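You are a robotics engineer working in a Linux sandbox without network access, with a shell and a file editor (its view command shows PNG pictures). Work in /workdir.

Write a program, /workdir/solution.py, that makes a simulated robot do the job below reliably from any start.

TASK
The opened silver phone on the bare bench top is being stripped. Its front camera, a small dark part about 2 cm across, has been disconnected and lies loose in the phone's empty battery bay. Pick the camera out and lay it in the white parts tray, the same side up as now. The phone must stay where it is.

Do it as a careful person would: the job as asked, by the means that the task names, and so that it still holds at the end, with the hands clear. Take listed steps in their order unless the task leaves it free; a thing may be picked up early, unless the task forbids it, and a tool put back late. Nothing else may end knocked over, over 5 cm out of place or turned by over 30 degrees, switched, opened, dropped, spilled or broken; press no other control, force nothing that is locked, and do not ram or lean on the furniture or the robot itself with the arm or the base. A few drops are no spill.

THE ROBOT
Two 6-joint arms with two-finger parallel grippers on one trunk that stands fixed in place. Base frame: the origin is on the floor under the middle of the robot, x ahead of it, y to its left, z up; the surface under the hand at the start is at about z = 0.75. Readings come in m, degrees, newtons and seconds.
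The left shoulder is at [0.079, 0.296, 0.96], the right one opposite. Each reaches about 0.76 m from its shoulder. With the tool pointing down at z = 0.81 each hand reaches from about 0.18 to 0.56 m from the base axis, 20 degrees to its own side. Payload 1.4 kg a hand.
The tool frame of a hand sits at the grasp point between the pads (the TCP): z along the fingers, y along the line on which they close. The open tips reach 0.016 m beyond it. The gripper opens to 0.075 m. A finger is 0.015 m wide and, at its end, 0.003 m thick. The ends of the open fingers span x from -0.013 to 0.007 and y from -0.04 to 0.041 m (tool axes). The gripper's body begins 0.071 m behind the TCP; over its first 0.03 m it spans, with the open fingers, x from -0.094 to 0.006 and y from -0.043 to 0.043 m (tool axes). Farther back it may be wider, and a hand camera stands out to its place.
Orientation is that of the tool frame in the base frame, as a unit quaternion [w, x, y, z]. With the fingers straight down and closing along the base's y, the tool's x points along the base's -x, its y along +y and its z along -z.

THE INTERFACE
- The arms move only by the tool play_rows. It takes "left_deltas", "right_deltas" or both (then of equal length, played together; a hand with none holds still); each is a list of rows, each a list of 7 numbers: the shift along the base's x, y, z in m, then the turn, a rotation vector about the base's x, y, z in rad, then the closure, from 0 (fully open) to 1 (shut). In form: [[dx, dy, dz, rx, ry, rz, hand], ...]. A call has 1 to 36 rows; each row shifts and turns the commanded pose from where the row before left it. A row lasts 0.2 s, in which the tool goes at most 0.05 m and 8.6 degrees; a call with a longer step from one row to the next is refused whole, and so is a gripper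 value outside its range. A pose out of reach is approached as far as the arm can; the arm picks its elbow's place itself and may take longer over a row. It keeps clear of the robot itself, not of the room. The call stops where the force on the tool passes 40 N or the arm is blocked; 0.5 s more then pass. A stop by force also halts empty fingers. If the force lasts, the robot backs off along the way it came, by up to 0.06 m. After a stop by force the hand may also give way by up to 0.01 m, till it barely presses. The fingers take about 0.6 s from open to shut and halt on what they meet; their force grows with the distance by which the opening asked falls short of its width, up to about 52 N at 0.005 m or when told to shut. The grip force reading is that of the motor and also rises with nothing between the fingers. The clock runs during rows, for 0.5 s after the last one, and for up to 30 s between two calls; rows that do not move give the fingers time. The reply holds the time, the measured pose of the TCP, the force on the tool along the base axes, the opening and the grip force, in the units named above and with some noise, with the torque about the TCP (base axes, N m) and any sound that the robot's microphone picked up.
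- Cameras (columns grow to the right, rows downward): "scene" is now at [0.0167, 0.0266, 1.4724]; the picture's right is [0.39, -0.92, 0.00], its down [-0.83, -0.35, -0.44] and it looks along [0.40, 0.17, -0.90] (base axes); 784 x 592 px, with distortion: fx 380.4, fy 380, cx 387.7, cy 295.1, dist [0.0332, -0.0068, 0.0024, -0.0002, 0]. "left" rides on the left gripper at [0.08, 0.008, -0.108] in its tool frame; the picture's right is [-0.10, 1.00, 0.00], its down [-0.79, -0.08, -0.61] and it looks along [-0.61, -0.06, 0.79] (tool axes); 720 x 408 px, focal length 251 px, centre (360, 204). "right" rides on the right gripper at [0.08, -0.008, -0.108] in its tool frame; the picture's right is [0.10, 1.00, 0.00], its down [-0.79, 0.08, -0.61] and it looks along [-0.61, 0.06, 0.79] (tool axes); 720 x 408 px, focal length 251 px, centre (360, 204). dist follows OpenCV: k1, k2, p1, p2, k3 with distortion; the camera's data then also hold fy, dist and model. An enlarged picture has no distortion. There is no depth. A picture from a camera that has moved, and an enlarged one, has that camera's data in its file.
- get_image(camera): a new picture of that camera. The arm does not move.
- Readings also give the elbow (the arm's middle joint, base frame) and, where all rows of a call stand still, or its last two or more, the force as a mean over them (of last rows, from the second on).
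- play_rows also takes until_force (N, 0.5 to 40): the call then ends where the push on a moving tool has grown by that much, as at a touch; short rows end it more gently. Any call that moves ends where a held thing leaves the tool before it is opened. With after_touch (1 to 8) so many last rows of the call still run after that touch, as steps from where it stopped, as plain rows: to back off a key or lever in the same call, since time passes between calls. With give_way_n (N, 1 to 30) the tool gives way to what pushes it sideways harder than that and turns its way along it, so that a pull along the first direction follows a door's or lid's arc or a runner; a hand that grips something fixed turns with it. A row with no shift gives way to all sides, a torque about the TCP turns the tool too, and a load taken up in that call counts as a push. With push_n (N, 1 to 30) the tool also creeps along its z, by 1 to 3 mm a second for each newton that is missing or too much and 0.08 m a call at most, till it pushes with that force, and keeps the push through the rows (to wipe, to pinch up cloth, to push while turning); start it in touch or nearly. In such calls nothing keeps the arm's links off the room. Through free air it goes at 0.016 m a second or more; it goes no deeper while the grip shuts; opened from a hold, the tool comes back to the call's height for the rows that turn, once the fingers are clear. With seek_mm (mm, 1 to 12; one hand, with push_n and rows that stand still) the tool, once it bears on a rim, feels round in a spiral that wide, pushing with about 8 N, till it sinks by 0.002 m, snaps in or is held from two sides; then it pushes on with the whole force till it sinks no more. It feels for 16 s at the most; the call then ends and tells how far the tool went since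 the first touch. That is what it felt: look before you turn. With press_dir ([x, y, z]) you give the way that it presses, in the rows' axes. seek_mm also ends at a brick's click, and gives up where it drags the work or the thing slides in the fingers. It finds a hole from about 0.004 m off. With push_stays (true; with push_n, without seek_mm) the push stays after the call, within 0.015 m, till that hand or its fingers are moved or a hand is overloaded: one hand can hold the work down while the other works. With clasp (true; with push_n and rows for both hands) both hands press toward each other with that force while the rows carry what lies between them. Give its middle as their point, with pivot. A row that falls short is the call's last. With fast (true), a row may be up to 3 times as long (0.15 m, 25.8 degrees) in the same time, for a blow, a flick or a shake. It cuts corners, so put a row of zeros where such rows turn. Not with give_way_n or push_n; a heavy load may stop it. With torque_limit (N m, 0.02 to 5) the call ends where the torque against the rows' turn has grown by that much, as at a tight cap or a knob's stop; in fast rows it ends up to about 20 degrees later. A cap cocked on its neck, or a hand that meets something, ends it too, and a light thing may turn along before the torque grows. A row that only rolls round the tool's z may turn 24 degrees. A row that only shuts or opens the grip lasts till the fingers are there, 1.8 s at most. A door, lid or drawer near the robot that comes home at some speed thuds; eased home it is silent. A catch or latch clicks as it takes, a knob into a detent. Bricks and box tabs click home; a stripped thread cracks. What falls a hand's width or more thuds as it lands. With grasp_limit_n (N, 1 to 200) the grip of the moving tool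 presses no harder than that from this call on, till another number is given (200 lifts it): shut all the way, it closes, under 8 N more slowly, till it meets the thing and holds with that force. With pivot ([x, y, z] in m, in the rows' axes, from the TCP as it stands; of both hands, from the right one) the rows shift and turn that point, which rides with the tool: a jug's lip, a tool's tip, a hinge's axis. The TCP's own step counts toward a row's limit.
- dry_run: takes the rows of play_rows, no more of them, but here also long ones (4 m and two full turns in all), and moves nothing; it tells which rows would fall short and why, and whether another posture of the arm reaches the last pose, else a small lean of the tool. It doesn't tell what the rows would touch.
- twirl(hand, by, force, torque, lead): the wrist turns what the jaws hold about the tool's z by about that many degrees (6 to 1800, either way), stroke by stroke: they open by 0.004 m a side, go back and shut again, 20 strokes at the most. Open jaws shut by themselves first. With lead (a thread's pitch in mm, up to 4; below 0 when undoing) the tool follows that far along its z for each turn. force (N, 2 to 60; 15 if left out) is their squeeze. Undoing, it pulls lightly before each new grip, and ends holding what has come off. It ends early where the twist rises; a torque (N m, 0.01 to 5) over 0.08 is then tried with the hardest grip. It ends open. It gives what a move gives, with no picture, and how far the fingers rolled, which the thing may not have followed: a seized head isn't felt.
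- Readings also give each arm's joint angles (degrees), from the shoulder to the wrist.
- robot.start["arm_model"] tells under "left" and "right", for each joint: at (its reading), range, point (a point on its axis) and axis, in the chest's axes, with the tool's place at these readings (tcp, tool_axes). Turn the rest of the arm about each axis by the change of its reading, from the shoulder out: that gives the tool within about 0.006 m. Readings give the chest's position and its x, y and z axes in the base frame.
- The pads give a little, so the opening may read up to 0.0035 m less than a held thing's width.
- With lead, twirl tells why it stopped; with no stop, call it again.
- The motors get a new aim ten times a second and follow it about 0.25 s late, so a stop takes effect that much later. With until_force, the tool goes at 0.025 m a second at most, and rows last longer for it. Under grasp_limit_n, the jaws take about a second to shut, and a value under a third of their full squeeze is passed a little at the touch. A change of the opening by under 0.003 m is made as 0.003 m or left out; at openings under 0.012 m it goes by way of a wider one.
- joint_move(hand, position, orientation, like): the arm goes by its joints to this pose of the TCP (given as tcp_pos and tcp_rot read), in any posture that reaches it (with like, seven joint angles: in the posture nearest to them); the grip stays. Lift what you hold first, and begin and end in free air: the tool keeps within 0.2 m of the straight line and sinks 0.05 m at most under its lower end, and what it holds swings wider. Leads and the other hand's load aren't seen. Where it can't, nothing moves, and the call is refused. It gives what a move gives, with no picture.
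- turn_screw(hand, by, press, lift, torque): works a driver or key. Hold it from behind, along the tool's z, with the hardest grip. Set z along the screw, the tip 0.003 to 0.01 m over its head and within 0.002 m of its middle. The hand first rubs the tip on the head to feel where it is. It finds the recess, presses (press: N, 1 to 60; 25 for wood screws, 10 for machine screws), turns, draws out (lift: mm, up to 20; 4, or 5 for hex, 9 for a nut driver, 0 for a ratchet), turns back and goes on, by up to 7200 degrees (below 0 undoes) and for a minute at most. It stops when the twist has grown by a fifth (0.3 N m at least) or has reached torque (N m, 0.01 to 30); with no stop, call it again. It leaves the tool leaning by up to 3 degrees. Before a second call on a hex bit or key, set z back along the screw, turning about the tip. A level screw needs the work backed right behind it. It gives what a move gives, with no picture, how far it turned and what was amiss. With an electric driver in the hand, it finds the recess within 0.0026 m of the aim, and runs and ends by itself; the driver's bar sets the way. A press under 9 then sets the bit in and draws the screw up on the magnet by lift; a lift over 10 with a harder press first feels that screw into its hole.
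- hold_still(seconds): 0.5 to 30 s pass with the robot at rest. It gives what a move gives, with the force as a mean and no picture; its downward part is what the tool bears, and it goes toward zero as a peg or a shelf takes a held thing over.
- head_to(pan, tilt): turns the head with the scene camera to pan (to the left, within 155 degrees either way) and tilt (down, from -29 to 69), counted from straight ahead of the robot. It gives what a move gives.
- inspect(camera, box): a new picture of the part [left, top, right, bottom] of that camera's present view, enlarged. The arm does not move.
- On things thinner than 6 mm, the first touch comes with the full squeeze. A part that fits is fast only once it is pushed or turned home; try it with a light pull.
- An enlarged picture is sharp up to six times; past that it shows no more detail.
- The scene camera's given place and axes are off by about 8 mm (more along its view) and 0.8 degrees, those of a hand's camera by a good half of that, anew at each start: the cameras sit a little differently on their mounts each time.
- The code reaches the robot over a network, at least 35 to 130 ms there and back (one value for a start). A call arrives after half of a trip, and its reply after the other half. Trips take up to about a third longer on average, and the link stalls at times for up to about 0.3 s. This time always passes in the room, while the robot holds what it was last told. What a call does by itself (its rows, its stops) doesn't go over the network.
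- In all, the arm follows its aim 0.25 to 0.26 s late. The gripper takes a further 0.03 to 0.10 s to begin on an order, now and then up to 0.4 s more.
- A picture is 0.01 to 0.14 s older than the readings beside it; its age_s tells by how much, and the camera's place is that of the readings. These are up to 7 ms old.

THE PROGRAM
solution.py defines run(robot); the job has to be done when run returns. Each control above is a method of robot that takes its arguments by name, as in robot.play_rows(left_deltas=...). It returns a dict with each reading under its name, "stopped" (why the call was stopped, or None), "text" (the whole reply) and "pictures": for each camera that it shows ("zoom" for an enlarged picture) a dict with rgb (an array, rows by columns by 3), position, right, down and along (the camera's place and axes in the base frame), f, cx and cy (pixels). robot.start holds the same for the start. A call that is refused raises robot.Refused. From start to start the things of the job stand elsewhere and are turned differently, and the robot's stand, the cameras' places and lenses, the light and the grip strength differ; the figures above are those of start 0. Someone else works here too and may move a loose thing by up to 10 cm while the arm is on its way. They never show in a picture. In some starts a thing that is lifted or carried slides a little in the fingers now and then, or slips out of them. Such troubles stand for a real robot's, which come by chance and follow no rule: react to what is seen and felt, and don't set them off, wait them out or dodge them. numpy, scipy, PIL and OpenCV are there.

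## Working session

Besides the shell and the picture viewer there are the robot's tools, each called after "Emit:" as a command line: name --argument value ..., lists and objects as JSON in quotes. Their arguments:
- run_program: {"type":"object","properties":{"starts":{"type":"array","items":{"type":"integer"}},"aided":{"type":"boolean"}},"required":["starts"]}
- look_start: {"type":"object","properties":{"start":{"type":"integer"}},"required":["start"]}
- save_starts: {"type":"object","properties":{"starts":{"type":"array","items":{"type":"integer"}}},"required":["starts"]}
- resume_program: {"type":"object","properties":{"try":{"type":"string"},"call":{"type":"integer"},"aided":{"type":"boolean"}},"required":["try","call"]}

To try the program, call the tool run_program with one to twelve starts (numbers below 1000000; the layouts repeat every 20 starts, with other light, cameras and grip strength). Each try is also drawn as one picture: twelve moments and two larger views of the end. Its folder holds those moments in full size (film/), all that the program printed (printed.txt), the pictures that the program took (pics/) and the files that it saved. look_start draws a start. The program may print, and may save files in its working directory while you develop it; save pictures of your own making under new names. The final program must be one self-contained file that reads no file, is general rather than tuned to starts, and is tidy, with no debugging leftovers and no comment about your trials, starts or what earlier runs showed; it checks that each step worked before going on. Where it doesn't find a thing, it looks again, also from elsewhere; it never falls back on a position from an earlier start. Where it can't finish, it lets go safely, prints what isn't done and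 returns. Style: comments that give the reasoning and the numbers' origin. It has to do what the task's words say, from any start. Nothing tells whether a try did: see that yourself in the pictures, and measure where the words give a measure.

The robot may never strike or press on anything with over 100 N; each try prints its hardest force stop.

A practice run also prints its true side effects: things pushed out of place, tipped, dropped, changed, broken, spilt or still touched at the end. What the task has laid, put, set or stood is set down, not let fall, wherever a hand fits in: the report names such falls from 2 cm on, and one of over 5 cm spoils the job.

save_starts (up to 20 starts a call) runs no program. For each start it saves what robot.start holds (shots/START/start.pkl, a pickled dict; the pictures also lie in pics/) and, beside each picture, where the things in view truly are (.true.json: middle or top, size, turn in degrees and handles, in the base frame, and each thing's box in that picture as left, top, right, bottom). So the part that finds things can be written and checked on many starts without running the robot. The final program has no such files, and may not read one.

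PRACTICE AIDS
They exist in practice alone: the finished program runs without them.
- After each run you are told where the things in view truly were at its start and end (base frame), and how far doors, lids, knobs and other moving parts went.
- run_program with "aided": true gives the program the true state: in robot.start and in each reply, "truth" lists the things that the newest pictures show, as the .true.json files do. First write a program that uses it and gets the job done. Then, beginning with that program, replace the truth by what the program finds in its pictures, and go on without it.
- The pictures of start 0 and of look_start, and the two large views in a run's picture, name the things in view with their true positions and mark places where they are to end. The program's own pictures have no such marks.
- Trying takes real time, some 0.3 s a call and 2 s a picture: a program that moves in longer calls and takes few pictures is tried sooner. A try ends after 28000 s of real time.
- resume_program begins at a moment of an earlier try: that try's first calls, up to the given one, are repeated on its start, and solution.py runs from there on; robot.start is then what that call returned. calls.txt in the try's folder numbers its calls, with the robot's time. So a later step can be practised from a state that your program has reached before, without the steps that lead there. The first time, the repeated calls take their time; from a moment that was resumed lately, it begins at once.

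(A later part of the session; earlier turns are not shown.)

View /tmp/ends.png

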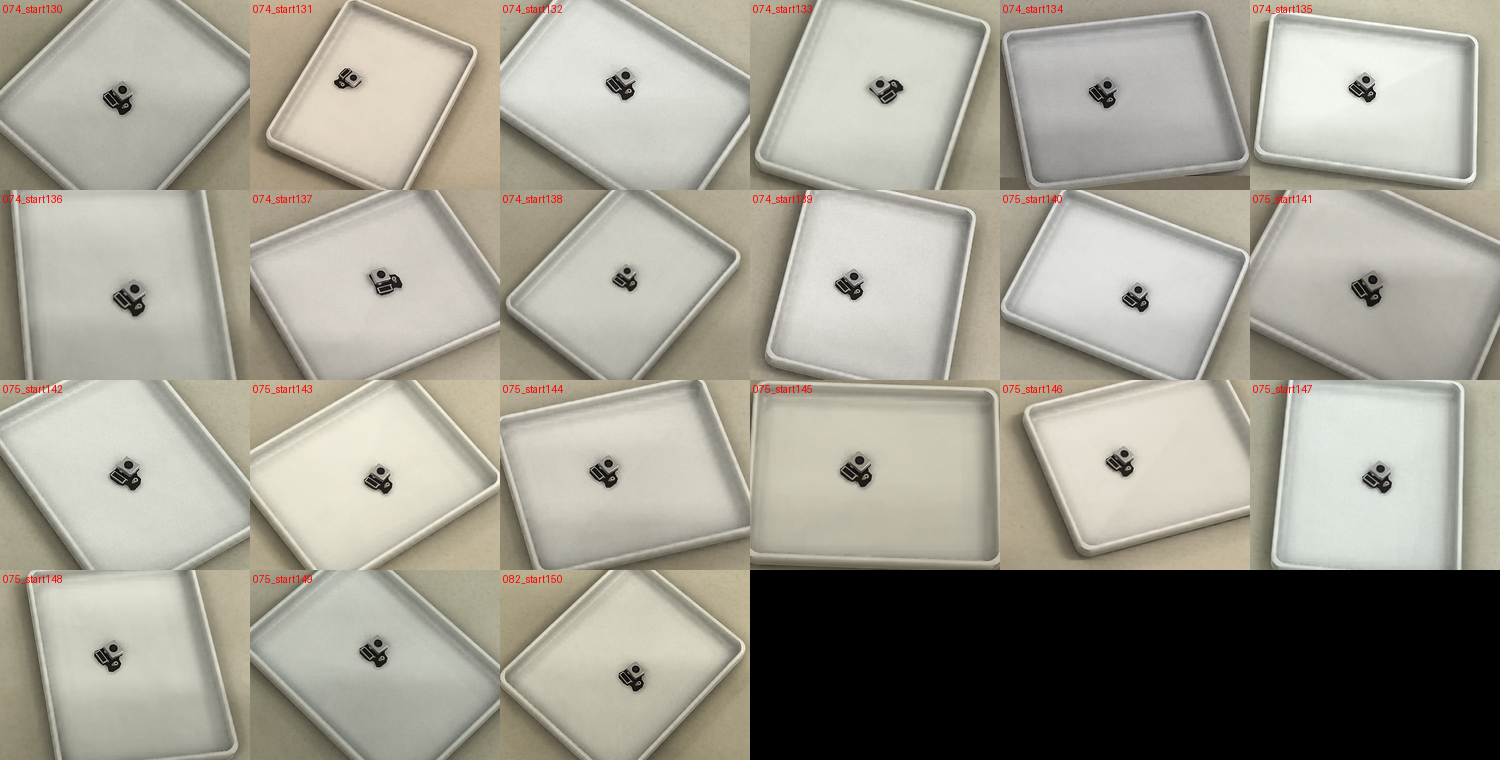

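```bash
cd /workdir && tail -22 runs/074_start131/calls.txt | tr '\n' ';'; echo; cat runs/074_start131/printed.txt; ls runs/074_start131/pics | grep png | tr '\n' ' '
```

```text
106 118.2 s play_rows;107 119.1 s play_rows;108 119.9 s play_rows;109 120.8 s play_rows;110 121.6 s play_rows;111 122.5 s play_rows;112 123.5 s play_rows;113 124.5 s play_rows;114 125.4 s play_rows;115 126.3 s play_rows;116 127.1 s play_rows;117 127.9 s play_rows;118 128.8 s play_rows;119 129.6 s play_rows;120 130.4 s play_rows;121 131.3 s play_rows;122 132.5 s play_rows;123 137.6 s play_rows;124 138.7 s head_to;125 138.8 s get_image;126 141.0 s inspect;127 141.5 s inspect;
Looking again: the left arm: stopped in row 5 (left hand): the held thing left the tool; the commanded pose is now the measured one
The front camera lies in the parts tray, lens up.
000_left.png 000_right.png 000_scene.png 005_scene.png 006_zoom.png 010_zoom.png 014_zoom.png 016_zoom.png 029_zoom.png 040_zoom.png 060_scene.png 061_zoom.png 062_zoom.png 067_zoom.png 069_zoom.png 079_zoom.png 091_zoom.png 109_scene.png 148_scene.png 149_zoom.png 150_zoom.png 
```

View /workdir/runs/074_start131/film.png

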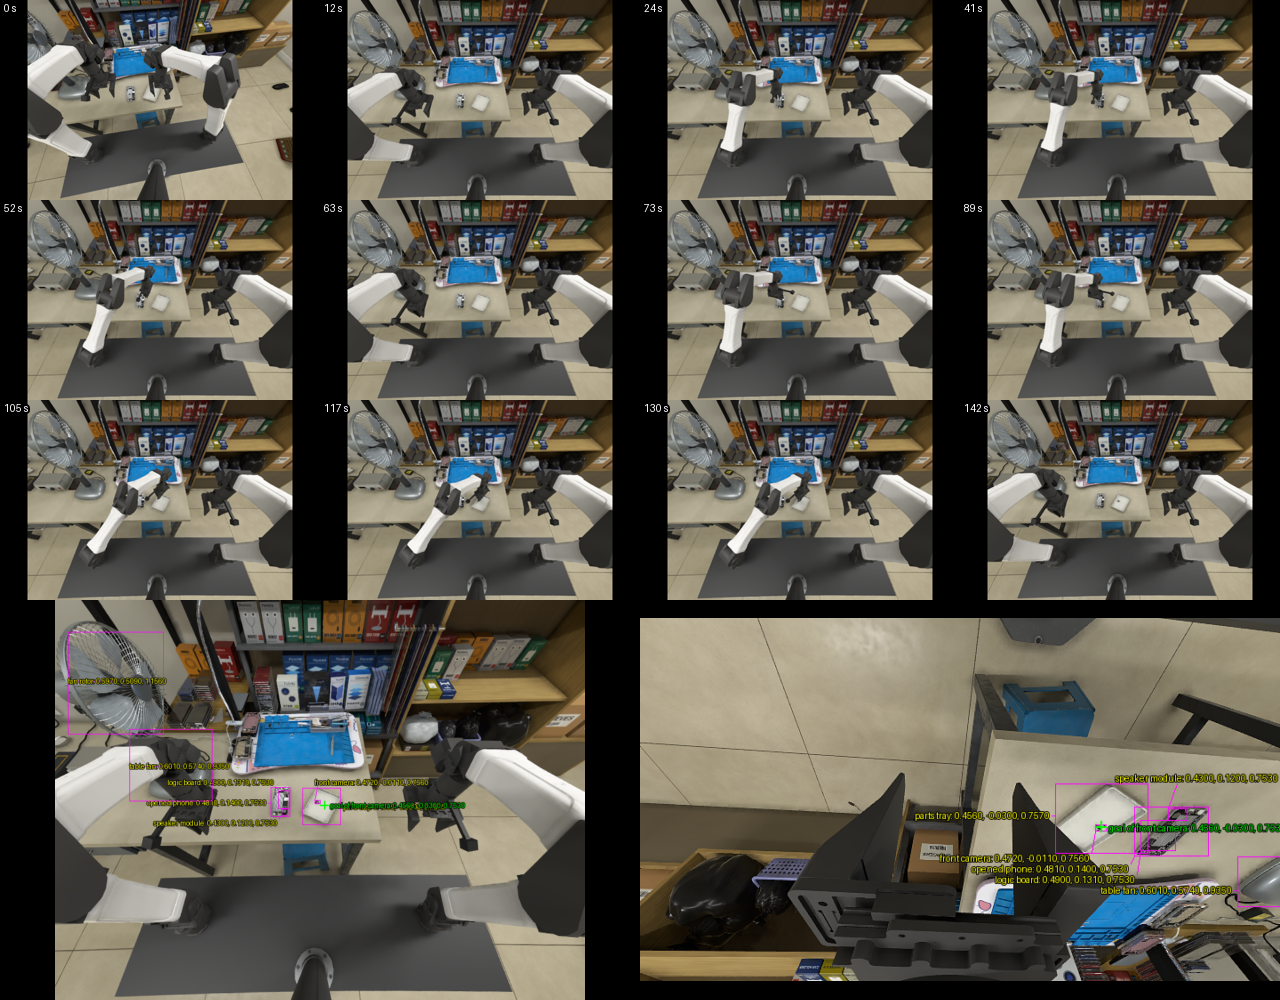

